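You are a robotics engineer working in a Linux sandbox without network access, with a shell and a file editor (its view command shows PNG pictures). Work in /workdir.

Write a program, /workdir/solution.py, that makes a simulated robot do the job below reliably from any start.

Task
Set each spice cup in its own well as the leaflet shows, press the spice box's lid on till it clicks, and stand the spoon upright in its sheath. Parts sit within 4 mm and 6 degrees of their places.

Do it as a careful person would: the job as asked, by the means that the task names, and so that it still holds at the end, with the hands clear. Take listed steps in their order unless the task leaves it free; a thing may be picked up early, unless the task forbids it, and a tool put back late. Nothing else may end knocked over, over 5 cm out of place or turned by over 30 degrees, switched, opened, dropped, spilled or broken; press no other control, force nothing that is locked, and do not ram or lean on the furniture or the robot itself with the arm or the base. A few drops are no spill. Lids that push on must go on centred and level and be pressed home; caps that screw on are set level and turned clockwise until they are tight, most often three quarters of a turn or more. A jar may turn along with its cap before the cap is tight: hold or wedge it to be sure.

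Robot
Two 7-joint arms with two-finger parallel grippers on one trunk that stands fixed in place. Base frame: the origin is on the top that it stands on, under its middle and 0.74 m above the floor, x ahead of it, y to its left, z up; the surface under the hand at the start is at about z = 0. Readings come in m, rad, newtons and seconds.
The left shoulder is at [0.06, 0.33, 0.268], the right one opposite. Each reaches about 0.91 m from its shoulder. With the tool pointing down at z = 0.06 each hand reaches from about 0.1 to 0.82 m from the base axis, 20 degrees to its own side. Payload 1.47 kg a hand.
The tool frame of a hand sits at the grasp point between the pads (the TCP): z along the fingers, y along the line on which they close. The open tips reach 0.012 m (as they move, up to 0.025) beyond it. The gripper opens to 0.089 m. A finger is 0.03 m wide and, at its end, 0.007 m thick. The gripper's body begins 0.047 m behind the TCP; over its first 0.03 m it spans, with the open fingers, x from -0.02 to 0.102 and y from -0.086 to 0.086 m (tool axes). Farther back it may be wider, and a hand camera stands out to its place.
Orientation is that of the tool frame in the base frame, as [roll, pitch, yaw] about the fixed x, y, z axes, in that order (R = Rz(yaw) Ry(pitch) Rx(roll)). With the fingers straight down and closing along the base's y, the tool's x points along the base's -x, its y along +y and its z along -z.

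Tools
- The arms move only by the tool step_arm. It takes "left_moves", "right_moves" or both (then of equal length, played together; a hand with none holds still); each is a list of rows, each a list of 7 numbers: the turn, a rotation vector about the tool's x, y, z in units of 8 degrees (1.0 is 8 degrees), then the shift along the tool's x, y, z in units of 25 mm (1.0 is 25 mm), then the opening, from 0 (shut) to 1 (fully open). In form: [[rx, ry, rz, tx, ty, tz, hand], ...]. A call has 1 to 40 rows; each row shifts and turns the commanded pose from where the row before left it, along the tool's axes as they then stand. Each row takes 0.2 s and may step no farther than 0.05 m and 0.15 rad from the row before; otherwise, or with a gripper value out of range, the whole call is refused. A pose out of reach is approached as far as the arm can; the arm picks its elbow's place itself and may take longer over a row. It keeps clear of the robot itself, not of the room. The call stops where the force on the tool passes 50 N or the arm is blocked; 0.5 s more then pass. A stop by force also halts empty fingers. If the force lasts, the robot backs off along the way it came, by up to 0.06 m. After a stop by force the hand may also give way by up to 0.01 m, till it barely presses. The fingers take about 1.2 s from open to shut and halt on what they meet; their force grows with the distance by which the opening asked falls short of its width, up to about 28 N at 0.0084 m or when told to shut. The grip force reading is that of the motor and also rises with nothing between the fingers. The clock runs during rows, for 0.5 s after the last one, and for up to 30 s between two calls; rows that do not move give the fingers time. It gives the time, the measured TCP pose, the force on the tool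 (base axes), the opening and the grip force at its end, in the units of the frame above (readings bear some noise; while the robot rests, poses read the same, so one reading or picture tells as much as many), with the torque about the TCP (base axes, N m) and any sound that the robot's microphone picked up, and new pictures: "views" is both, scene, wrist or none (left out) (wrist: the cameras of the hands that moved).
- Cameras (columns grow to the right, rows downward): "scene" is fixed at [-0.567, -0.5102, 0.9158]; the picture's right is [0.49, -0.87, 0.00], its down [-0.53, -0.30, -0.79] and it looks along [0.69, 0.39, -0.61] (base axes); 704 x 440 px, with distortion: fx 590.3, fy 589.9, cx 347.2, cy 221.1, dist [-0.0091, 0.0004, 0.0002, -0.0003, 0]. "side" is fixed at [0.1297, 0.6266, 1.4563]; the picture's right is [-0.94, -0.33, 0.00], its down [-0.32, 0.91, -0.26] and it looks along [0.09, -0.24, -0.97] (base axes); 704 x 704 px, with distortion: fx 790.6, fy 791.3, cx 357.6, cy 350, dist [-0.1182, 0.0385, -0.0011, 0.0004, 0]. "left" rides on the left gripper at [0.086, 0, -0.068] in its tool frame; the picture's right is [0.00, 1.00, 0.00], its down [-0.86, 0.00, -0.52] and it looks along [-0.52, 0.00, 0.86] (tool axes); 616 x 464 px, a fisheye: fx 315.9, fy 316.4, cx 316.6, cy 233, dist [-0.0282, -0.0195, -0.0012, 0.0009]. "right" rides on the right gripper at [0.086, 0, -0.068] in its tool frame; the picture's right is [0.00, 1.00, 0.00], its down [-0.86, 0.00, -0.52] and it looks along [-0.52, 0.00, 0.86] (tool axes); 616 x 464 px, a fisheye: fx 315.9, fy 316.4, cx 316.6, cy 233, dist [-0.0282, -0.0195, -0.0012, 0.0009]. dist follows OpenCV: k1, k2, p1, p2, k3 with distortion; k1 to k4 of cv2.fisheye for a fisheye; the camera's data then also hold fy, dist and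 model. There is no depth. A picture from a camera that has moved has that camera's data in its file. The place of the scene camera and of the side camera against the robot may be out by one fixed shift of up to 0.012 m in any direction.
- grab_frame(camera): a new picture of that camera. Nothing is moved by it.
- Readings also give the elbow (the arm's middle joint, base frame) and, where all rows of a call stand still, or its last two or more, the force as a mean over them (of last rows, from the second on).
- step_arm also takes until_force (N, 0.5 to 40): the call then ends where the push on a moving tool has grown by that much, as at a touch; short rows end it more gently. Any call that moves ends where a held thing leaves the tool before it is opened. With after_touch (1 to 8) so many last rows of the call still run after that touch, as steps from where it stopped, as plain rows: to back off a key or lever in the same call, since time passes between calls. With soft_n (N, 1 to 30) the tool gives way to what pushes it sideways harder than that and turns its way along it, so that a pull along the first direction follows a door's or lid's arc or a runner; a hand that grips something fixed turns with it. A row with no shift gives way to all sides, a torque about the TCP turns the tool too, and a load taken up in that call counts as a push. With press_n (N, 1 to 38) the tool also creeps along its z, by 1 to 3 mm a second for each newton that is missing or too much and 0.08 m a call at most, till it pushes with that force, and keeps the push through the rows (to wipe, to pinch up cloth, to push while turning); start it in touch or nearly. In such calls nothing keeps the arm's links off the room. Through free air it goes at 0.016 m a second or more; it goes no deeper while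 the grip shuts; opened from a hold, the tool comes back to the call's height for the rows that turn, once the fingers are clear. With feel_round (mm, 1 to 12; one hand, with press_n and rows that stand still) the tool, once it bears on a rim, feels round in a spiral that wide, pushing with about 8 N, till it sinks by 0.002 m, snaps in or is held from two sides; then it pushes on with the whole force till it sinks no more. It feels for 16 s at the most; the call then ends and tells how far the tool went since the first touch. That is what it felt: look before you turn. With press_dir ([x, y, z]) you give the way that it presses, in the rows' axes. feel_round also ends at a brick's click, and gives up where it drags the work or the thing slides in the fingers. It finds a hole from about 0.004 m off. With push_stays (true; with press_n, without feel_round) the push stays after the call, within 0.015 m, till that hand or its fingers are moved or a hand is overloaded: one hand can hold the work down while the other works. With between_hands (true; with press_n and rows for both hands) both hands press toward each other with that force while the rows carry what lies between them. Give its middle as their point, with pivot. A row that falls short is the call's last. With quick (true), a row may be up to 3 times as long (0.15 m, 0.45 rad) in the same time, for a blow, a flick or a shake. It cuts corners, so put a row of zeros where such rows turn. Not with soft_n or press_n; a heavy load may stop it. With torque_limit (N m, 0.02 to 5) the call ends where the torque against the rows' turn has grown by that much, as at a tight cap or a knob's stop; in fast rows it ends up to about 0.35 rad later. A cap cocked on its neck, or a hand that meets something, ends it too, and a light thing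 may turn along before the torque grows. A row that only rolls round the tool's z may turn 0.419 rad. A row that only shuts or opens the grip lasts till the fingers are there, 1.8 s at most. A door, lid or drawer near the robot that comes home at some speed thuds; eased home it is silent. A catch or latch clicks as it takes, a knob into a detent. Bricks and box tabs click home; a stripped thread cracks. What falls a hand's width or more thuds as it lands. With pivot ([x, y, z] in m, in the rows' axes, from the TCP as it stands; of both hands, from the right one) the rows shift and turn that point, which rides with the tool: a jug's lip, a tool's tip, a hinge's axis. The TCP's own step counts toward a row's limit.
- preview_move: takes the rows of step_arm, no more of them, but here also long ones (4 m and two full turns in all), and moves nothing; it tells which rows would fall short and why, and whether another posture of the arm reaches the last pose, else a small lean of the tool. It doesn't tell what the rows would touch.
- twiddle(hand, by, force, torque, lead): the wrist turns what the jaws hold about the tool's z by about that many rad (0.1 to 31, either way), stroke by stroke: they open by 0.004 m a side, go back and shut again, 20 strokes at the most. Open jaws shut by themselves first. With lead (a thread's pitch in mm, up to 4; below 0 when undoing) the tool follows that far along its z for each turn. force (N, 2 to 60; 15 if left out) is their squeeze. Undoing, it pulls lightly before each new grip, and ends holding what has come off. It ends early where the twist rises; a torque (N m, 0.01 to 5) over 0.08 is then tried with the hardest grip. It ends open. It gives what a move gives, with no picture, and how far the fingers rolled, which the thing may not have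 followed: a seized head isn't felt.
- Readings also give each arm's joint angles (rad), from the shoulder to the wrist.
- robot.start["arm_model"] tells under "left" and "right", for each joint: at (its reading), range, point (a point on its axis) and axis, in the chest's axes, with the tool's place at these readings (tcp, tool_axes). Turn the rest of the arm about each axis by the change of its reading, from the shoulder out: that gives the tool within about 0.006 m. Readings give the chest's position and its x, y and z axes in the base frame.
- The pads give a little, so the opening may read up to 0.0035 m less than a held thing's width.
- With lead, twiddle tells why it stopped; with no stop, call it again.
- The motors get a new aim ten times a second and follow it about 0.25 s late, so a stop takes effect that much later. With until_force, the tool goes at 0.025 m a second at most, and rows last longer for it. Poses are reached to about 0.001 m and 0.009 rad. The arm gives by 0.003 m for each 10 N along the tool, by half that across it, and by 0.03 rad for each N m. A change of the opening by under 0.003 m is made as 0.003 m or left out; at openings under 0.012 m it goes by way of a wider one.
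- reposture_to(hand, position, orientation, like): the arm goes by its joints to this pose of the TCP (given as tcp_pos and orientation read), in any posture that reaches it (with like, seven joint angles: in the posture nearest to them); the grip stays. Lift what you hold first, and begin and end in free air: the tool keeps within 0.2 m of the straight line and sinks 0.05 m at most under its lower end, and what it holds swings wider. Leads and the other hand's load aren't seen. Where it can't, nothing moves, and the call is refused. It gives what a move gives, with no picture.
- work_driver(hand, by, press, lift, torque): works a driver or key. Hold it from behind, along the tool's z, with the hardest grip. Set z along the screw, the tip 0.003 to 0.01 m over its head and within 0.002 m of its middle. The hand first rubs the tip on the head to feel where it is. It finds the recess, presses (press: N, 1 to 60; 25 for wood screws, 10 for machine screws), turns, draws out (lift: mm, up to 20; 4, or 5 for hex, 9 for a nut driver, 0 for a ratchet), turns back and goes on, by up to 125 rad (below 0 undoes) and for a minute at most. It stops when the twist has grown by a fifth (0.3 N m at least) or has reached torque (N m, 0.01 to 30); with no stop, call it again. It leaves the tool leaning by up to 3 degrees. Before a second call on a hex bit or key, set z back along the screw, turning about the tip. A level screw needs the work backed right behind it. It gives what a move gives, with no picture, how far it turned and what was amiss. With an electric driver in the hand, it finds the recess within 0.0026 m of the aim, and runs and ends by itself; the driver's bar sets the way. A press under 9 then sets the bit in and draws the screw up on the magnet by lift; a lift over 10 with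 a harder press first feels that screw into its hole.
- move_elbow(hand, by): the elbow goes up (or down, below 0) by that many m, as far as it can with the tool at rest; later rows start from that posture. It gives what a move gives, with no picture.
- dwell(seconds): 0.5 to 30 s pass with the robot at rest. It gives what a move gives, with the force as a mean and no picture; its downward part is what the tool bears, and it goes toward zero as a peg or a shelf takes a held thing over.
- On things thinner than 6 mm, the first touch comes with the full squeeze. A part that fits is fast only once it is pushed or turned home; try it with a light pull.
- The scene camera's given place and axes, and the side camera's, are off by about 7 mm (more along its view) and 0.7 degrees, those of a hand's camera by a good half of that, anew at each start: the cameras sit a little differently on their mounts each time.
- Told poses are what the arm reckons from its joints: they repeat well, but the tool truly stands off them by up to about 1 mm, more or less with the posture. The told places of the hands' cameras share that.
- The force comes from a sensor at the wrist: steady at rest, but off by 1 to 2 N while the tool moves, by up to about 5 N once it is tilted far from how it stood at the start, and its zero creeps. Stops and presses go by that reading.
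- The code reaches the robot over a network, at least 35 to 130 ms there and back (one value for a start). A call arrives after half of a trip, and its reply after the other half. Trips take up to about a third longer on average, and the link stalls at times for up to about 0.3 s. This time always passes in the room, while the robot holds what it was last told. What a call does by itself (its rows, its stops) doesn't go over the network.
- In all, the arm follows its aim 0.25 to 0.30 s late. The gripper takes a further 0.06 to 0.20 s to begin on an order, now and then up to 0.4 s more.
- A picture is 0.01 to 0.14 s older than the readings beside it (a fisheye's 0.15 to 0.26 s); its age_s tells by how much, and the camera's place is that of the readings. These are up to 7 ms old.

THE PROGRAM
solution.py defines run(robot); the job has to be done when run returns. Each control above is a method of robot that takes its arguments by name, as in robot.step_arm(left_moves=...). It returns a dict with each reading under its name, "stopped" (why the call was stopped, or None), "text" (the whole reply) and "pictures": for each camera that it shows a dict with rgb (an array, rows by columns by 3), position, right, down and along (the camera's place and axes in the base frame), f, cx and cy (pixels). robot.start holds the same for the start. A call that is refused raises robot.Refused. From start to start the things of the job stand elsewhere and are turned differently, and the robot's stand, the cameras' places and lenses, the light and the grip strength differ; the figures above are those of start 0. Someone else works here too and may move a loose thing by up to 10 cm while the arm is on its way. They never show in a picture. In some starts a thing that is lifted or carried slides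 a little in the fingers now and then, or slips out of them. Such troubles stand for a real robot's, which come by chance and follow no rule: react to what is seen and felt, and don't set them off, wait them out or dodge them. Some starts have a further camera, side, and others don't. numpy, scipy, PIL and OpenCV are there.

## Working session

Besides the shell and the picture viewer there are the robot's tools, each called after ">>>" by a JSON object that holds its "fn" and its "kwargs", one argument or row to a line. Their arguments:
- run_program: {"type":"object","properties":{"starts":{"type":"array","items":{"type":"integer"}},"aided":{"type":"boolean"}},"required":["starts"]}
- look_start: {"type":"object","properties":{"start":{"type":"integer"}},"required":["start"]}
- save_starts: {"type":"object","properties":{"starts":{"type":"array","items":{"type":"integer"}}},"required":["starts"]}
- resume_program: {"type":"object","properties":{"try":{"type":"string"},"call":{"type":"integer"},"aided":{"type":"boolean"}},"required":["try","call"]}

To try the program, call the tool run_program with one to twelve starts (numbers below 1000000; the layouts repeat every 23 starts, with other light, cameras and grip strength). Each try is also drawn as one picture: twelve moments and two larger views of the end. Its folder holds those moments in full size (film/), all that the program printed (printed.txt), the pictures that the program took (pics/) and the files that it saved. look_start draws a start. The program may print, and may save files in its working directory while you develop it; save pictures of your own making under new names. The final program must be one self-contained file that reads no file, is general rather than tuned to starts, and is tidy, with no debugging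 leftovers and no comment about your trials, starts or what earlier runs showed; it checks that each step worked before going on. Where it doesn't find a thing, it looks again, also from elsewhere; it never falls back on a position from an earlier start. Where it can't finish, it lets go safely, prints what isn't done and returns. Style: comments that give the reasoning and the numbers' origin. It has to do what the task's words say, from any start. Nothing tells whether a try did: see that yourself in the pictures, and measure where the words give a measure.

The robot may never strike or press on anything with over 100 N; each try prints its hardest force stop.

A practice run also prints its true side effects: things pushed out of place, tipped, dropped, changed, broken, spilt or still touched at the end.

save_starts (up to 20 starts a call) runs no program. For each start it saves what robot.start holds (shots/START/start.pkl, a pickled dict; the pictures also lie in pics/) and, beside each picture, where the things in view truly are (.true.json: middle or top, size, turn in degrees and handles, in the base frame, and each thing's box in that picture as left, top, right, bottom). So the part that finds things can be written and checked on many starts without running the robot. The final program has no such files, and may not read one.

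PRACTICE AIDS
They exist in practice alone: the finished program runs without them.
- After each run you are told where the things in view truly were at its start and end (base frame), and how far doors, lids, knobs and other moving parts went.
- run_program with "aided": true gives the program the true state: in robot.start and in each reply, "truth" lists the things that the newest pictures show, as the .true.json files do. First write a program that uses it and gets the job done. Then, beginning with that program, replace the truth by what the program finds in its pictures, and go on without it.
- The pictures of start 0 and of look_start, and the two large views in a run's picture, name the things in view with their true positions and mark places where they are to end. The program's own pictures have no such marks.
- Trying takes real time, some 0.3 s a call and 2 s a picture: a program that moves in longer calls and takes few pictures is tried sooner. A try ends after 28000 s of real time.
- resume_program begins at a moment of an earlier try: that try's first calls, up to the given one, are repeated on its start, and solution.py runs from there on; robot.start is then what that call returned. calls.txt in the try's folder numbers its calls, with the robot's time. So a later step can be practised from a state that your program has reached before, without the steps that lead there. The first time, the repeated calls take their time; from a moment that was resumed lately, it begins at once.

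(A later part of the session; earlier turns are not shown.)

```bash
cd /workdir && cat src/c_find.py
```

```text
# --------------------------------------------------------------------------- finding the parts

# A cup's rim is a bright line, but round the white salt only its outer edge shows.
CUP_RIMS = [Edge(ring(CUP_RIM[0], CUP_H), "white", "ridge"),
            Edge(ring(CUP_RIM[1], CUP_H), "white", "fall"),
            Edge(ring(CUP_RIM[1], CUP_H), "grey", "step")]
LID_EDGES = [Edge(ring(radius, LID_H), "white", kind)
             for radius, kind in zip(LID_RING, ("rise", "fall"))]
BOX_OUTLINE = Edge(ring(BOX_R - 0.001, BOX_SHOULDER), "white", "fall")
SHEATH_EDGE = Edge(ring(SHEATH_HOLE_R, SHEATH_TOP, (SHEATH_OUT, 0.0)), "grey", "rise")
CLOSED_BOX_EDGES = [SHEATH_EDGE, *(edge._replace(points=edge.points + [0, 0, LID_HOME])
                                   for edge in LID_EDGES)]
STAND_BODY = block(*[[-STAND_HALF, STAND_HALF]] * 2, [0.0, STAND_H])
# The handle with its rounded ends, and the bowl as half an ellipsoid with its back toward y.
SPOON_BODIES = [np.vstack([cylinder(HANDLE_R, 0.0025, HANDLE_L - 0.0025),
                           cylinder(HANDLE_R - 0.002, 0.0, HANDLE_L)]),
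                np.vstack([ring(np.cos(rise), np.sin(rise), count=16) for rise in (0, 0.5, 1, 1.4)])
                [:, [0, 2, 1]] * [BOWL_HALF_W, BOWL_DEPTH, BOWL_HALF_L]
                + [0.0, BOWL_FACE, SPOON_L - BOWL_HALF_L]]

SLIDES = [0.01, 0.01, 0, 0, 0, 0]  # the slack of a round thing that stands on the table
SLIDES_AND_TURNS = [0.01, 0.01, 0, 0.1, 0, 0]
TUMBLES = [0.01, 0.01, 0.01, 0, 0.2, 0.2]  # that of a round thing that has fallen


def best_fit(fits, quality, shown=0.5):
    good = [fit for fit in fits if fit.quality > quality and fit.shown > shown]
    return max(good, key=lambda fit: fit.quality * fit.shown, default=None)


def fit_cup(views, start, slack, place=frame, hidden=(), rims=CUP_RIMS):
    return max((fit_edges(views, [rim], start, slack, place, hidden, (6, 3, 2.5)) for rim in rims),
               key=lambda fit: fit.quality)


def fit_lid(views, start, slack, place=frame, hidden=()):
    return fit_edges(views, LID_EDGES, start, slack, place, hidden)


def fit_spoon(views, start, slack, place=frame, hidden=()):
    return fit_wood(views, SPOON_BODIES, [start], slack, place, hidden)


def fit_box(views, box, filled=(), hidden=(), slack=SLIDES_AND_TURNS, calibrate=False):
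    """Fit the box by its rim, its sheath and its empty wells; to calibrate, the mount too."""
    edges = [Edge(ring(WELL_R, WELL_TOP, well_centre(np.zeros(6), well)), "grey", "step")
             for well in WELLS.values() if well not in filled]
    edges += [Edge(ring(RIM_R, RIM_TOP), "white", "ridge"), SHEATH_EDGE]
    hidden = [*hidden, *(cylinder(CUP_R + 0.003, WELL_TOP, FLOOR + CUP_H, well_centre(box, well))
                         for well in filled)]
    if not calibrate:
        return fit_edges(views, edges, box, slack, hidden=hidden)
    # A hand's camera sits about 4 mm and 0.4 degrees off its told place.
    return fit_edges(views, edges, [*box, *views[0].mount], slack + [0.004] * 3 + [0.4 * DEG] * 3,
                     hidden=hidden, reaches=(12, 8, 4, 2.5))


def sheath_turns(view, foot):
    """The directions from the box's foot in which the picture may show the black sheath."""
    turns = np.arange(0, 360, 2) * DEG
    tints = [view.tint_at(disc(0.8 * SHEATH_R, foot[2] + 0.9 * SHEATH_TOP, spot))
             for spot in foot[:2] + SHEATH_OUT * unit(turns)]
    light = np.array([np.nan if tint is None else tint[2] for tint in tints])
    # The sheath has under two thirds of the brightness of the table 12 degrees to each side.
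    dark = np.nan_to_num(np.minimum(np.roll(light, 6), np.roll(light, -6)) - light)
    return turns[(dark == ndimage.maximum_filter(dark, 21, mode="wrap")) & (dark > 0.4)]


def spot_box(view, filled=(), hidden=()):
    """Search the picture for a disc of the box's size with the sheath at its side."""
    fits = []
    for centre in round_patches(view, RIM_TOP, (0.05, 0.095), (0.108, 0.125), 0.004)[:3]:
        # Its height is left free to take up the error of a camera that is not calibrated yet.
        foot = fit_edges([view], [BOX_OUTLINE], upright(centre), [0.01] * 3 + [0] * 3,
                         hidden=hidden, reaches=(20, 10, 5)).x
        for turn in sheath_turns(view, foot):
            fit = fit_box([view], upright(foot, turn=turn), filled, hidden, calibrate=True)
            if abs(fit.x[3] - turn) < 8 * DEG:
                fits.append(fit._replace(x=fit.x[:6]))
    return best_fit(fits, 0.68, 0.3 if filled else 0.5)


def spot_closed_box(view, hidden=()):
    lid = spot_lid(view, LID_HOME)
    turns = sheath_turns(view, upright(lid.x)) if lid else []
    return best_fit([fit_edges([view], CLOSED_BOX_EDGES, upright(lid.x, turn=turn),
                               SLIDES_AND_TURNS, hidden=hidden) for turn in turns], 0.65)


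def spice_gap(tint, name):
    """How far a colour is from that of a spice.

    Brightness counts less, as it changes with shade, and so does the last of a vivid colour's
    weakest channel, which is mostly noise and glare.
    """
    tint, usual = (np.clip(each, -0.8, 0.9) for each in (tint, SPICE_TINTS[name]))
    return np.linalg.norm((tint - usual) * [1, 1, 0.4], axis=-1)


def spice_tint(view, cup):
    return view.tint_at(put(disc(0.6 * CUP_R, CUP_H - 0.002), *frame(cup)))


def spot_cups(view):
    """The cups that stand on the table, each as its place and the colour of its spice."""
    cups = []
    for centre in round_patches(view, CUP_H, (0, 0.022), (0.03, 0.04), 0.002):
        tint = spice_tint(view, upright(centre))
        if tint is not None and min(spice_gap(tint, name) for name in WELLS) < 0.4:
            fit = fit_cup([view], upright(centre), SLIDES, rims=CUP_RIMS[:2])
            tint = spice_tint(view, fit.x)
            # Other round things match a rim along three quarters of it at the most.
            if fit.quality > 0.8 and fit.shown > 0.6 and tint is not None:
                cups.append((fit.x, tint))
    return cups


def spot_lid(view, height=0.0):
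    centres = round_patches(view, height + LID_H, LID_RING, (0.108, 0.125), 0.004)[:3]
    # The box, which is as big, matches half of these edges at the most.
    return best_fit([fit_lid([view], upright(centre, height), SLIDES) for centre in centres], 0.65)


def fit_stand(views, stand):
    """Fit the stand with the spoon in it, whose bowl may face any of its four sides."""
    bodies = [STAND_BODY, *(body + [0, 0, FLOOR] for body in SPOON_BODIES)]
    stand = fit_wood(views, bodies, [stand], [0.005, 0.005, 0, 0.4, 0, 0]).x
    fits = [fit_wood(views, bodies, [upright(stand, turn=stand[3] + quarter * np.pi / 2)],
                     [0.001, 0.001, 0, 0.03, 0, 0]) for quarter in range(4)]
    return max(fits, key=lambda fit: fit.quality)


def spot_stand(view, cups):
    """Brown spices are of the wood's colour, so the places of the cups are passed over."""
    fits = []
    for centre in round_patches(view, STAND_H, (0, 0.02), (0.035, 0.045), 0.002):
        tint = view.tint_at(disc(0.7 * STAND_HALF, STAND_H, centre))
        if (tint is not None and np.linalg.norm(tint[:2] - WOOD_TINT) < 0.25
                and all(distance(cup, centre) > 0.035 for cup in cups)):
            fits.append(fit_stand([view], upright(centre)))
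    return best_fit(fits, 0.9)


def guess_fallen_cups(view, name, hidden):
    """Places for a cup whose mouth is one of the patches of the spice's colour.

    A disc's outline tells its distance and its slant, but not to which side it slants.
    """
    spice = ndimage.binary_opening((spice_gap(view.tint, name) < 0.3) & view.masked(hidden))
    labels, _ = ndimage.label(spice)
    for label in np.flatnonzero(np.bincount(labels[spice]) > 100):
        rays = view.rays(np.argwhere(labels == label)[:, ::-1])
        sight = rays.sum(0) / np.linalg.norm(rays.sum(0))
        spread, ways = np.linalg.eigh(np.cov(rays.T))
        mouth = view.eye + sight * SPICE_R / (2 * np.sqrt(spread[2]))
        slant = np.arccos(np.sqrt(spread[1] / spread[2]))
        if 0 < mouth[2] < 0.12 and slant < 75 * DEG:
            for side in (1, -1):
                axis = side * np.sin(slant) * ways[:, 1] - np.cos(slant) * sight
                yield tilted(mouth - CUP_H * axis, axis)


def spot_fallen_cup(views, name, hidden):
    fits = []
    for place in (each for view in views for each in guess_fallen_cups(view, name, hidden)):
        foot, axes = frame(place)
        sights = np.array([view.eye for view in views]) - foot - CUP_H * axes[:, 2]
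        facing = sights @ axes[:, 2] / np.linalg.norm(sights, axis=1) > np.cos(75 * DEG)
        seeing = [view for view, faces in zip(views, facing) if faces]
        fit = fit_cup(seeing, place, TUMBLES, hidden=hidden)
        tints = [tint for view in seeing if (tint := spice_tint(view, fit.x)) is not None]
        lowest = put(cylinder(CUP_R, 0, CUP_H), *frame(fit.x))[:, 2].min()
        if tints and spice_gap(np.median(tints, 0), name) < 0.4 and -0.01 < lowest < 0.06:
            fits.append(fit._replace(shown=fit.shown * len(seeing)))
    print("fallen cup", [(round(f.quality, 2), round(f.shown, 2), round(tilt_of(f.x) / DEG)) for f in fits])  # DEV
    return best_fit(fits, 0.6)


def spot_fallen_lid(views, near):
    """A lid comes down about where it was let go, but one side may stay up on the box."""
    axes = [(0, 0, 1), *((*(0.22 * unit(side * 60 * DEG)), 1) for side in range(6))]
    fits = [fit_edges(views, LID_EDGES, tilted([*near[:2], 0.02], axis), TUMBLES,
                      reaches=(30, 20, 10, 5, 2.5)) for axis in axes]
    print("fallen lid", [(round(f.quality, 2), round(f.shown, 2), round(tilt_of(f.x) / DEG)) for f in fits])  # DEV
    return best_fit(fits, 0.6, 0.3)


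def spot_fallen_spoon(views, near, hidden):
    """Keep the cells of space that are wood from all sides, and fit the spoon along their length."""
    ticks, heights = np.arange(-0.12, 0.12, 0.003), np.arange(0.002, 0.115, 0.003)
    cells = np.stack(np.meshgrid(near[0] + ticks, near[1] + ticks, heights), -1)
    wood = np.array([view.values(view.layers["wood"] * view.masked(hidden), view.project(cells), 0)
                     for view in views])
    solid = (wood.min(0) >= 0) & ((wood > 0).sum(0) >= 3)
    labels, _ = ndimage.label(solid, np.ones((3, 3, 3)))
    fits = []
    for label in np.flatnonzero(np.bincount(labels[solid], minlength=1) > 40):
        lump = cells[labels == label]
        middle, length = lump.mean(0), np.linalg.eigh(np.cov(lump.T))[1][:, 2]
        # The bowl is never down in a hole, so the foot is reckoned from its end.
        starts = [tilted(middle + (((lump - middle) @ axis).max() - SPOON_L) * axis, axis, turn)
                  for axis in (length, -length) for turn in np.arange(0, 360, 30) * DEG]
        fits.append(fit_wood(views, SPOON_BODIES, starts, [0.003] * 3 + [0.3, 0.05, 0.05],
                             hidden=hidden))
    print("fallen spoon", [(round(f.quality, 2), round(f.shown, 2), round(tilt_of(f.x) / DEG)) for f in fits])  # DEV
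    return best_fit(fits, 0.65, 0.3)
```

```bash
cd /workdir && cat src/d_arm.py src/e_table.py
```

```text
# ------------------------------------------------------------------------------------ the arms

# yaw is the direction of the hand's camera side; lean tilts the hand's body toward that side.
Pose = namedtuple("Pose", "x y z yaw lean", defaults=[0.0])

TRAVEL_Z = 0.17  # puts the fingertips 4 cm over the spoon, the tallest of the parts
# Heading, reach and height at which a hand is clear of the wall, the leaflet and the other arm.
REST = {"left": (60 * DEG, 0.28, 0.34), "right": (25 * DEG, 0.26, 0.34)}
# The arm as its arm_model gives it: upper arm, forearm and hand, each as (along, across).
UPPER_ARM, FOREARM, HAND = (0.293, 0.0525), (0.3425, 0.0775), (0.247, 0.076)
TWISTS = np.arange(-165, 166, 5) * DEG  # 10 degrees short of the last joint's stops
# With the fingertips at the table, a hand that leans farther touches it with wrist or camera.
LEANS = np.arange(-60, 26, 5) * DEG


def tool_axes(yaw, lean):
    return Rotation.from_euler("yxz", [-lean, np.pi, yaw]).as_matrix()


def backed(pose, by):
    """The pose drawn back along the fingers."""
    return Pose(*(pose[:3] - by * tool_axes(pose.yaw, pose.lean)[:, 2]), pose.yaw, pose.lean)


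class Arm:
    def __init__(self, robot, name):
        self.robot, self.name, self.reply = robot, name, robot.start
        model = robot.start["arm_model"][name]
        self.shoulder = np.add(model["point"][0], robot.start["chest position"])
        self.handed = -np.sign(model["axis"][0][2])  # the sense in which joints 1 and 7 count
        told = robot.start["pictures"][name]
        camera = np.array([told["right"], told["down"], told["along"]]).T
        self.mount = np.r_[(told["position"] - self.read("tcp_pos")) @ self.axes,
                           Rotation.from_matrix(self.axes.T @ camera).as_rotvec()]
        self.opening = FULL_OPENING
        self.hold = None
        self.clicks = 0

    def read(self, reading):
        return np.array(self.reply[f"{self.name}_{reading}"])

    @property
    def axes(self):
        return Rotation.from_euler("xyz", self.read("orientation")).as_matrix()

    @property
    def pose(self):
        axes = self.axes
        return Pose(*self.read("tcp_pos"), np.arctan2(axes[0, 1], -axes[1, 1]),
                    np.arcsin(-axes[2, 0]))

    @property
    def foot(self):
        """Where the held part's foot is."""
        return self.hold.frame(self.read("tcp_pos"), self.axes)[0]

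    def heading(self, place):
        return np.arctan2(place[1] - self.shoulder[1], place[0] - self.shoulder[0])

    def polar(self, pose):
        """A pose as heading and reach from the shoulder, height, twist off the heading and lean."""
        heading = self.heading(pose)
        return np.array([heading, distance(pose, self.shoulder), pose.z,
                         wrap(pose.yaw - heading), pose.lean])

    def at(self, heading, reach, z, twist=0.0, lean=0.0):
        return Pose(*(self.shoulder[:2] + reach * unit(heading)), z, heading + twist, lean)

    def over(self, place, z, twist=0.0):
        """The upright pose nearest over a place at which the hand has room to turn right round.

        It then sweeps 0.135 m, which has to miss both the arm's own base and the mast's pole.
        """
        place = [max(place[0], 0.14), place[1]]
        return self.at(self.heading(place), max(distance(place, self.shoulder), 0.25), z,
                       np.clip(wrap(twist), *TWISTS[[0, -1]]))

    def path(self, goal, step=0.03):
        """Poses up to the goal, on an arc round the arm's base and without winding the wrist."""
        start = self.polar(self.pose)
        wound = self.handed * self.read("joint angles")[6]
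        start[3] = wound + wrap(start[3] - wound)
        way = self.polar(goal) - start
        length = np.linalg.norm([way[0] * (start[1] + max(way[1], 0)), way[1], way[2]])
        count = int(np.ceil(max(1, length / step, np.hypot(way[0] + way[3], way[4]) / 0.12)))
        return [self.at(*(start + way * part)) for part in np.arange(1, count + 1) / count]

    def rows(self, poses):
        rows, tcp, axes = [], self.read("tcp_pos"), self.axes
        for pose in poses:
            aim = tool_axes(pose.yaw, pose.lean)
            turn = Rotation.from_matrix(axes.T @ aim).as_rotvec() / (8 * DEG)
            rows.append([*turn, *((pose[:3] - tcp) @ axes / 0.025), self.opening / FULL_OPENING])
            tcp, axes = np.array(pose[:3]), aim
        return np.array(rows).tolist()

    def reaches(self, first, *more):
        """Whether the arm can go to these poses in turn. A preview's rows may be long ones."""
        rows = self.rows([*self.path(first)[::-4][::-1], *more])
        return "fall short" not in self.robot.preview_move(**{f"{self.name}_moves": rows})["text"]

    def step(self, rows, **options):
        try:
            self.reply = self.robot.step_arm(**{f"{self.name}_moves": rows}, **options)
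        except self.robot.Refused as refusal:
            raise Setback(f"a move was refused: {refusal}") from refusal
        self.clicks += "snap" in (self.reply.get("heard") or "")
        if self.hold and ("left the tool" in (self.reply["stopped"] or "")
                          or self.read("grip_width") < 0.4 * self.hold.part.width):
            name, place, self.hold = self.hold.name, upright(self.foot), None
            raise Slip(name, place)

    def go(self, goal, step=0.03):
        poses = self.path(goal, step)
        for first in range(0, len(poses), 40):
            self.step(self.rows(poses[first:first + 40]))
            if self.reply["stopped"]:
                raise Setback(f"the {self.name} arm was stopped: {self.reply['stopped']}")
        if np.linalg.norm(np.subtract(self.pose[:3], goal[:3])) > 0.006:
            raise Setback(f"the {self.name} arm fell short")

    def lift(self, by, step=0.015):
        self.go(self.pose._replace(z=self.pose.z + by), step)

    def feel(self, goal, force=4.0):
        """Creep toward the goal till something is touched; returns how far it still is."""
        self.step(self.rows(self.path(goal, 0.003)[:40]), until_force=force)
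        return np.linalg.norm(np.subtract(self.pose[:3], goal[:3]))

    def grip(self, opening):
        self.opening = opening
        self.step([[0.0] * 6 + [opening / FULL_OPENING]])
        return float(self.read("grip_width"))

    def look(self):
        """A picture after a still row, since the picture is older than the pose given with it."""
        self.step([[0.0] * 6 + [self.opening / FULL_OPENING]], views="wrist")
        return View(self.reply["pictures"][self.name], self.mount, self.read("tcp_pos"), self.axes,
                    float(self.read("grip_width")))

    def square_up(self):
        """With the hand upright, bring the elbow back into the vertical plane through it."""
        if max(abs(self.read("joint angles")[[2, 4]])) < 0.2:
            return
        heading, reach, z, twist, _ = self.polar(self.pose)
        out, up = reach - HAND[1], z + HAND[0] - self.shoulder[2]
        upper, fore, span = np.hypot(*UPPER_ARM), np.hypot(*FOREARM), np.hypot(out, up)
        at_shoulder, at_elbow = np.arccos(np.clip(
            [(upper ** 2 + span ** 2 - fore ** 2) / (2 * upper * span),
             (upper ** 2 + fore ** 2 - span ** 2) / (2 * upper * fore)], -1, 1))
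        crank, fore_crank = np.arctan2(*UPPER_ARM[::-1]), np.arctan2(*FOREARM[::-1])
        pitch = np.pi / 2 - np.arctan2(up, out) - at_shoulder - crank
        bend = np.pi - at_elbow + crank + fore_crank
        joints = [-self.handed * heading, pitch, 0, bend, 0, np.pi - pitch - bend,
                  self.handed * twist]
        with suppress(self.robot.Refused):  # the arm then works on as it stands
            self.reply = self.robot.reposture_to(
                hand=self.name, position=self.read("tcp_pos").tolist(),
                orientation=self.read("orientation").tolist(), like=np.array(joints).tolist())

    def rise(self, z=TRAVEL_Z):
        """Draw the hand back along its fingers, then out from the base and upright at height z."""
        if self.pose.z < z - 0.01:
            self.go(backed(self.pose, min(0.09, z - self.pose.z)), 0.02)
        _, _, height, twist, lean = self.polar(self.pose)
        goal = self.over(self.pose, max(height, z), twist)
        if abs(lean) > 3 * DEG or np.linalg.norm(np.subtract(goal[:3], self.pose[:3])) > 0.01:
            self.go(goal)

    def park(self):
        self.rise()
        self.go(self.at(*REST[self.name]), 0.04)
        self.square_up()


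# A part that is carried: how to fit it, convex bodies that cover all of it that is not glass, its
# radius and height, how far above its foot the fingertips take it, the opening that they come
# with, the width that they then read, and the scatter in the measure of its swing in the hand.
Part = namedtuple("Part", "fit bodies radius height grip opening width scatter")
# 18 mm of a cup's wall are a firm hold and leave the fingertips 6 mm over the wells' plate.
CUP = Part(fit_cup, [cylinder(CUP_R + 0.002, 0, CUP_H)], CUP_R, CUP_H, CUP_H - 0.018,
           0.07, 0.0505, 2 * DEG)
LID_SECTION = [(LID_RING[0] - 0.002, LID_H), (LID_R, LID_H), (LID_R, 0), (LID_R - 0.007, 0)]
LID = Part(fit_lid, [np.array([[*(r * unit((step + end) * 15 * DEG)), z] for r, z in LID_SECTION
                               for end in (0, 1)]) for step in range(24)],
           LID_R, KNOB_TOP, LID_H + 0.0035, 0.05, 0.0276, 0.8 * DEG)
# This puts the pads on the top of the handle, which is thicker than the bowl above it.
SPOON = Part(fit_spoon, SPOON_BODIES, BOWL_HALF_W, SPOON_L, 0.056, 0.04, 0.0096, 4 * DEG)
PARTS = {"lid": LID, "spoon": SPOON, **dict.fromkeys(WELLS, CUP)}


class Hold:
    """How a part at some place is taken by a hand of that yaw and lean, and then sits in it.

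    x is where its gripped point is in the tool's axes, its turn against the hand's yaw, its roll
    about the tool's x and the hand's lean at which it is upright.
    """

    def __init__(self, name, place, yaw, lean=0.0, aside=0.0, opening=None):
        self.name, self.part = name, PARTS[name]
        self.opening = opening or self.part.opening
        tilt, roll = tilts_for(place, yaw)
        # The fingertips have to pass the widest line of a cup that lies on its side.
        deeper = 0.4 * CUP_R * max(0.0, np.sin(tilt - lean)) if self.part is CUP else 0.0
        self.depth = self.part.height - self.part.grip + 2 * deeper  # how far it is in the hand
        self.x = np.array([aside, 0, tip_reach(self.part.width) - deeper, place[3] - yaw, roll,
                           lean - tilt])
        self.grain = None

    def frame(self, tcp, axes, x=None):
        x = self.x if x is None else x
        own = axes @ tool_axes(0, x[5]).T @ Rotation.from_euler("zx", x[3:5]).as_matrix()
        return put(x[:3], tcp, axes) - self.part.grip * own[:, 2], own

    def pose(self, place, yaw):
        """The hand's pose that has the part at that place, or as near its tilt as it can lean."""
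        lean = max(self.x[5] + tilts_for(place, yaw)[0], LEANS[0])
        offset, _ = self.frame(np.zeros(3), tool_axes(yaw, lean))
        return Pose(*(place[:3] - offset), yaw, lean)

    def bodies(self, view):
        return [put(body, *self.frame(view.tcp, view.axes)) for body in self.part.bodies]

    def close_on(self, place, pose, view):
        """The fingers have just shut on the part at that place, and so centred and squared it."""
        gripped = put(np.array([0, 0, self.part.grip]), *frame(place))
        self.x[:3] = (gripped - view.tcp) @ view.axes * [1, 0, 1]
        self.x[4:] = 0.0, pose.lean - tilts_for(place, pose.yaw)[0]
        self.grain = self._grain(view, self.x)

    def measure(self, view):
        """Flat pads leave a part free to slide along them and to swing about their line."""
        if self.part is CUP:
            x = self._follow_grain(view)
        else:
            slack = [0.0005 + 0.004 * abs(np.sin(self.x[5])), 0.001, 0.004, 0, 0.01, 0.08]
            fit = self.part.fit([view.unmasked()], self.x, slack,
                                lambda x: self.frame(view.tcp, view.axes, x))
            print("hold", self.name, ((fit.x - self.x) * 1e3).round(1), round(fit.quality, 2))  # DEV
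            x = fit.x if fit.quality > 0.45 else None
        if x is None:
            raise Unseen(f"the {self.name} cannot be made out in the hand")
        if abs(x[2] - self.x[2]) > 0.0015 or abs(x[5] - self.x[5]) > self.part.scatter:  # DEV
            print("MOVED in hand", self.name, ((x - self.x) * 1e3).round(1).tolist())  # DEV
        self.x[[0, 2]] = x[[0, 2]]
        if abs(x[5] - self.x[5]) > self.part.scatter:
            self.x[5] = x[5]

    def _follow_grain(self, view):
        """The pads hide too much of a cup's rim, so it is followed by the grain of its spice."""
        def match(x):
            # A swing shifts the grain much as a slide does, and is the less likely of the two.
            return np.corrcoef(self.grain, self._grain(view, x))[0, 1] - abs(x[5] - self.x[5])

        # The grain matches itself by 0.45 or more, and by chance by up to 0.25.
        if match(self.x) > 0.45:
            return self.x
        best = max((self.x + [0, 0, slide, 0, 0, swing * DEG] for swing in np.arange(-12, 13, 1.5)
                    for slide in np.arange(-0.008, 0.014, 0.0004)), key=match)
        print("grain", round(match(self.x), 2), round(match(best), 2))  # DEV
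        return best if match(best) > 0.3 else None

    def _grain(self, view, x):
        patch = block(*[np.arange(-0.015, 0.015, 0.0007)] * 2, [CUP_H - 0.004])
        return view.values(view.layers["grain"],
                           view.project(put(patch, *self.frame(view.tcp, view.axes, x))))

# ----------------------------------------------------------------------------------- the table

CELL = 0.005
GRID = np.stack(np.meshgrid(np.arange(-0.2, 1.05, CELL), np.arange(-0.6, 0.95, CELL),
                            indexing="ij"), -1)  # a little more than the hands reach


# The robot's mast as upright cylinders (x, y, radius, top): its foot, the two ends of the plate
# on that, and the pole, which leans back by 14 degrees.
MAST = [(0, 0, 0.045, 0.1), (0.05, 0, 0.037, 0.1), (-0.09, 0, 0.04, 0.1),
        *((-0.02 - 0.25 * (top - 0.2), 0, 0.025, top) for top in (0.2, 0.3, 0.4, 0.5))]


def hand_points(pose, width):
    """Points on the outside of the hand."""
    tip, across = tip_reach(width), np.array([-1, 1])
    along = [-FINGER_HALF, 0, FINGER_HALF]
    points = np.vstack([
        block(along, across * (width / 2 + TIP_THICK), [tip]),
        block(along, across * (width / 2 + FINGER_THICK), [tip - TIP_LENGTH]),
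        block(along, across * (width / 2 + 0.03), [-0.03]),  # the fingers' linkage
        block([-0.02, 0, 0.02], across * (width / 2 + 0.042), [-0.047]),
        block([0.05, 0.075, 0.102], [-0.025, 0, 0.025], [-0.047]),  # the camera
        block([0.115], across * 0.025, [-0.08]),
        block([-0.04, 0.04], [-0.055, 0, 0.055], [-0.075]),  # the body
        cylinder(0.05, -0.2, -0.13),
        ring(HAND[1] + 0.045, -HAND[0], count=16)])  # the wrist, to whichever side it stands out
    return put(points, np.array(pose[:3]), tool_axes(pose.yaw, pose.lean))


class Table:
    """What is known of the table: the places of the parts and where it was seen to be bare."""

    def __init__(self):
        self.box = None
        self.loose = {}  # places of the standing cups, the lid, and the spoon in its stand
        self.lost = {}  # last known places of parts that slipped or are no longer seen there
        self.stand = None  # its place once the spoon is out of it
        self.seated = []  # the cups in their wells
        self.closed = False
        self.bare = np.zeros(GRID.shape[:2], bool)
        self.room = None

    @property
    def filled(self):
        return [WELLS[name] for name in self.seated]

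    def home(self, name):
        """Where a part is to be set down. The leaflet has the spoon's bowl edgewise to the box."""
        if name == "lid":
            return upright(self.box, LID_REST)
        if name == "spoon":
            return upright(sheath_centre(self.box), FLOOR, self.box[3])
        return upright(well_centre(self.box, WELLS[name]), FLOOR)

    def is_home(self, name, place):
        """A lid with one side up on the box's rim is tilted by only 2 degrees."""
        return (np.linalg.norm(place[:3] - self.home(name)[:3]) < 0.004
                and tilt_of(place) < (1.2 * DEG if name == "lid" else UPRIGHT_ENOUGH))

    def lose(self, name, place):
        self.loose.pop(name, None)
        self.lost[name] = place

    def confirm_box(self, view, hidden=()):
        """Measure the box afresh; False if it is no longer where it was."""
        slack = [0.003, 0.003, 0, 0.01, 0, 0]
        if self.closed:
            fit = fit_edges([view], CLOSED_BOX_EDGES, self.box, slack, hidden=hidden)
        else:
            fit = fit_box([view], self.box, self.filled, hidden, slack)
        print("box", ((fit.x - self.box) * 1e3).round(1), round(fit.quality, 2), round(fit.shown, 2))  # DEV
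        if fit.quality < 0.55 or distance(fit.x, self.box) > 0.004:
            return False
        self.box = fit.x
        return True

    def spot_box(self, view, hidden=()):
        """Search the whole picture for the box; says whether it was found."""
        fit = spot_closed_box(view, hidden) if self.closed else spot_box(view, self.filled, hidden)
        if fit:
            self.box = fit.x
        return bool(fit) and self.confirm_box(view, hidden)

    def posts(self, without=None):
        """The mast and the parts as upright cylinders (x, y, radius, top)."""
        posts = [*MAST, (*self.box[:2], BOX_R, BOX_SHOULDER),
                 (*sheath_centre(self.box), SHEATH_R, SHEATH_TOP)]
        posts += [(*well_centre(self.box, well), CUP_R, FLOOR + CUP_H) for well in self.filled]
        stand = (np.sqrt(2) * STAND_HALF, STAND_H)
        sizes = {"lid": [(LID_R, LID_H), (KNOB_R, KNOB_TOP)],
                 "spoon": [stand, (BOWL_HALF_W, FLOOR + SPOON_L)]}
        if self.closed:
            posts += [(*self.box[:2], radius, LID_REST + top) for radius, top in sizes["lid"]]
        if self.stand is not None:
            posts.append((*self.stand[:2], *stand))
        for name, place in self.loose.items():
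            if name != without:
                posts += [(*place[:2], *size) for size in sizes.get(name, [(CUP_R, CUP_H)])]
        return np.array(posts)

    def lookalikes(self):
        """Bodies round the known things that could be taken for a fallen part, or hide some of it."""
        cups = [*map(self.home, self.seated),
                *(place for name, place in self.loose.items() if name in WELLS)]
        bodies = [put(ring(CUP_R, CUP_H), *frame(cup)) for cup in cups]
        bodies.append(cylinder(SHEATH_R, 0, SHEATH_TOP, sheath_centre(self.box)))
        return bodies + [put(1.1 * STAND_BODY, *frame(stand))
                         for stand in (self.stand, self.loose.get("spoon")) if stand is not None]

    def strays(self, views):
        """Places of small things that lie where the table was bare."""
        posts, found = self.posts(), []
        for view in views:
            for spot in round_patches(view, CUP_R / 2, (0, 0.015), (0.04, 0.05), 0.002):
                if (self.room_at(spot[None])[0] > 0.02
                        and (distance(spot, posts) - posts[:, 2]).min() > 0.01
                        and all(distance(spot, other) > 0.05 for other in found)):
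                    found.append(spot)
        return found

    def note(self, views, wanted=(*WELLS, "lid", "spoon")):
        """Take in what the pictures show; returns the names of the loose parts seen."""
        def slant(view, place):
            return distance(view.eye, place) / view.eye[2]

        sightings = sorted(((slant(view, place), place, tint) for view in views
                            for place, tint in spot_cups(view)
                            if distance(place, self.box) > BOX_R), key=lambda each: each[0])
        cups = []  # each cup's place comes from its steepest view, its colour from them all
        for _, place, _ in sightings:
            if all(distance(place, other) > CUP_R for other, _ in cups):
                tints = [tint for _, at, tint in sightings if distance(at, place) < CUP_R]
                cups.append((place, np.median(tints, 0)))
        seen = self._name_cups(cups)

        finders = {"lid": spot_lid}
        if self.stand is None:  # from above, the stand looks much the same without the spoon
            finders["spoon"] = partial(spot_stand, cups=[place for place, _ in cups])
        for name in set(finders) & set(wanted):
            fits = [(view, fit.x) for view in views if (fit := finders[name](view))
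                    and distance(fit.x, self.box) > BOX_R]
            if fits:
                seen[name] = min(fits, key=lambda each: slant(*each))[1]
        self.loose.update(seen)
        self._map_bare(views)
        return set(seen)

    def _name_cups(self, cups):
        """Match cups to spices, one each, by colour; a cup that has not moved tends to its name."""
        names = [name for name in WELLS if name not in self.seated]
        if not cups or not names:
            return {}
        gaps = np.array([[spice_gap(tint, name) for name in names] for _, tint in cups])
        moved = np.array([[name in self.loose and distance(place, self.loose[name]) > CUP_R
                           for name in names] for place, _ in cups])
        return {names[column]: cups[row][0]
                for row, column in zip(*linear_sum_assignment(gaps + 0.1 * moved))
                if gaps[row, column] < 0.4}

    def _map_bare(self, views):
        """Whatever is neither table nor a known part (leaflet, jar, robot) counts as tall."""
        for view in views:
            pixels = view.project(np.dstack([GRID, np.zeros(GRID.shape[:2])]))
            self.bare |= ((view.values(view.layers["table"], pixels) > 0.5)
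                          & view.values(view.clear, pixels, 0)
                          & (distance(GRID, view.eye) < 1.6 * view.eye[2]))
        for *centre, radius, _ in self.posts():
            self.bare |= distance(GRID, centre) < radius + 0.01
        # Specks and slivers under 35 mm across are shadows and glints.
        bare = cv2.morphologyEx(self.bare.astype(np.uint8), cv2.MORPH_CLOSE, np.ones((7, 7))) > 0
        self.room = CELL * (ndimage.distance_transform_edt(bare) - ndimage.distance_transform_edt(~bare))

    def room_at(self, points):
        """Distance to the nearest tall thing; below zero inside it."""
        cells = (points[..., :2] - GRID[0, 0]) / CELL
        return ndimage.map_coordinates(self.room, [cells[..., 0], cells[..., 1]], order=1, mode="nearest")

    def crowding(self, points, without=None):
        """A cost for coming within 15 mm of parts and within 40 mm of tall things.

        Meeting a part costs more than several near misses. Tall things count little, as they lean
        away, and the tallest, the leaflet, ends 0.27 m up.
        """
        posts = self.posts(without)
        gaps = np.maximum(distance(points[:, None], posts) - posts[:, 2],
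                          points[:, None, 2] - posts[:, 3]).min(0)
        room = self.room_at(points[points[:, 2] < 0.27]).min(initial=1.0)
        return (np.sum(np.maximum(0, 1 - gaps / 0.015) ** 2) + 3 * np.sum(gaps < 0)
                + 0.15 * max(0, 1 - room / 0.04) ** 2)

    def clear_height(self, path, radius):
        """The height for the foot of a part that is carried along these points.

        It clears by 12 mm whatever the part draws near to, and always the height of a cup, in
        case one was moved into the way. No higher, so that a part that slips has not far to fall.
        """
        posts = self.posts()
        gaps = distance(np.array(path)[:, None], posts) - posts[:, 2] - radius
        near = gaps.min(0) < np.clip(gaps[0] - 0.002, 0.005, 0.03)
        return max([FLOOR + CUP_H, *posts[near, 3]]) + 0.012

    def free_spots(self, arm, radius):
        """The best places on the arm's side to set down such a part, each with a cost."""
        spots = GRID[::6, ::6].reshape(-1, 2)
        posts = self.posts()
        gap = (distance(spots[:, None], posts) - posts[:, 2]).min(1) - radius
        reach = distance(spots, arm.shoulder)
        lack = sum(np.maximum(0, want) for want in
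                   (0.05 - gap, radius + 0.07 - self.room_at(spots), 0.25 - reach, reach - 0.6,
                    0.16 - spots[:, 0], -np.sign(arm.shoulder[1]) * spots[:, 1] - 0.05))
        costs = 20 * lack + distance(spots, arm.pose)
        return [(costs[index], spots[index]) for index in np.argsort(costs)[:50]]

    def finger_room(self, pose, width):
        """The least gap from fingers that are down in the box to its rim or to a cup in it."""
        tips, fingers = (put(block(np.linspace(-FINGER_HALF, FINGER_HALF, 7),
                                   np.array([-1, 1]) * (width / 2 + thick), [0]),
                             np.array(pose[:3]), tool_axes(pose.yaw, 0))
                         for thick in (TIP_THICK, FINGER_THICK))
        # RIM_R is the middle of a wall that is 3 mm thick.
        return min([RIM_R - 0.0015 - distance(tips, self.box).max(),
                    *(distance(fingers, well_centre(self.box, well)).min() - CUP_R
                      for well in self.filled)])
```

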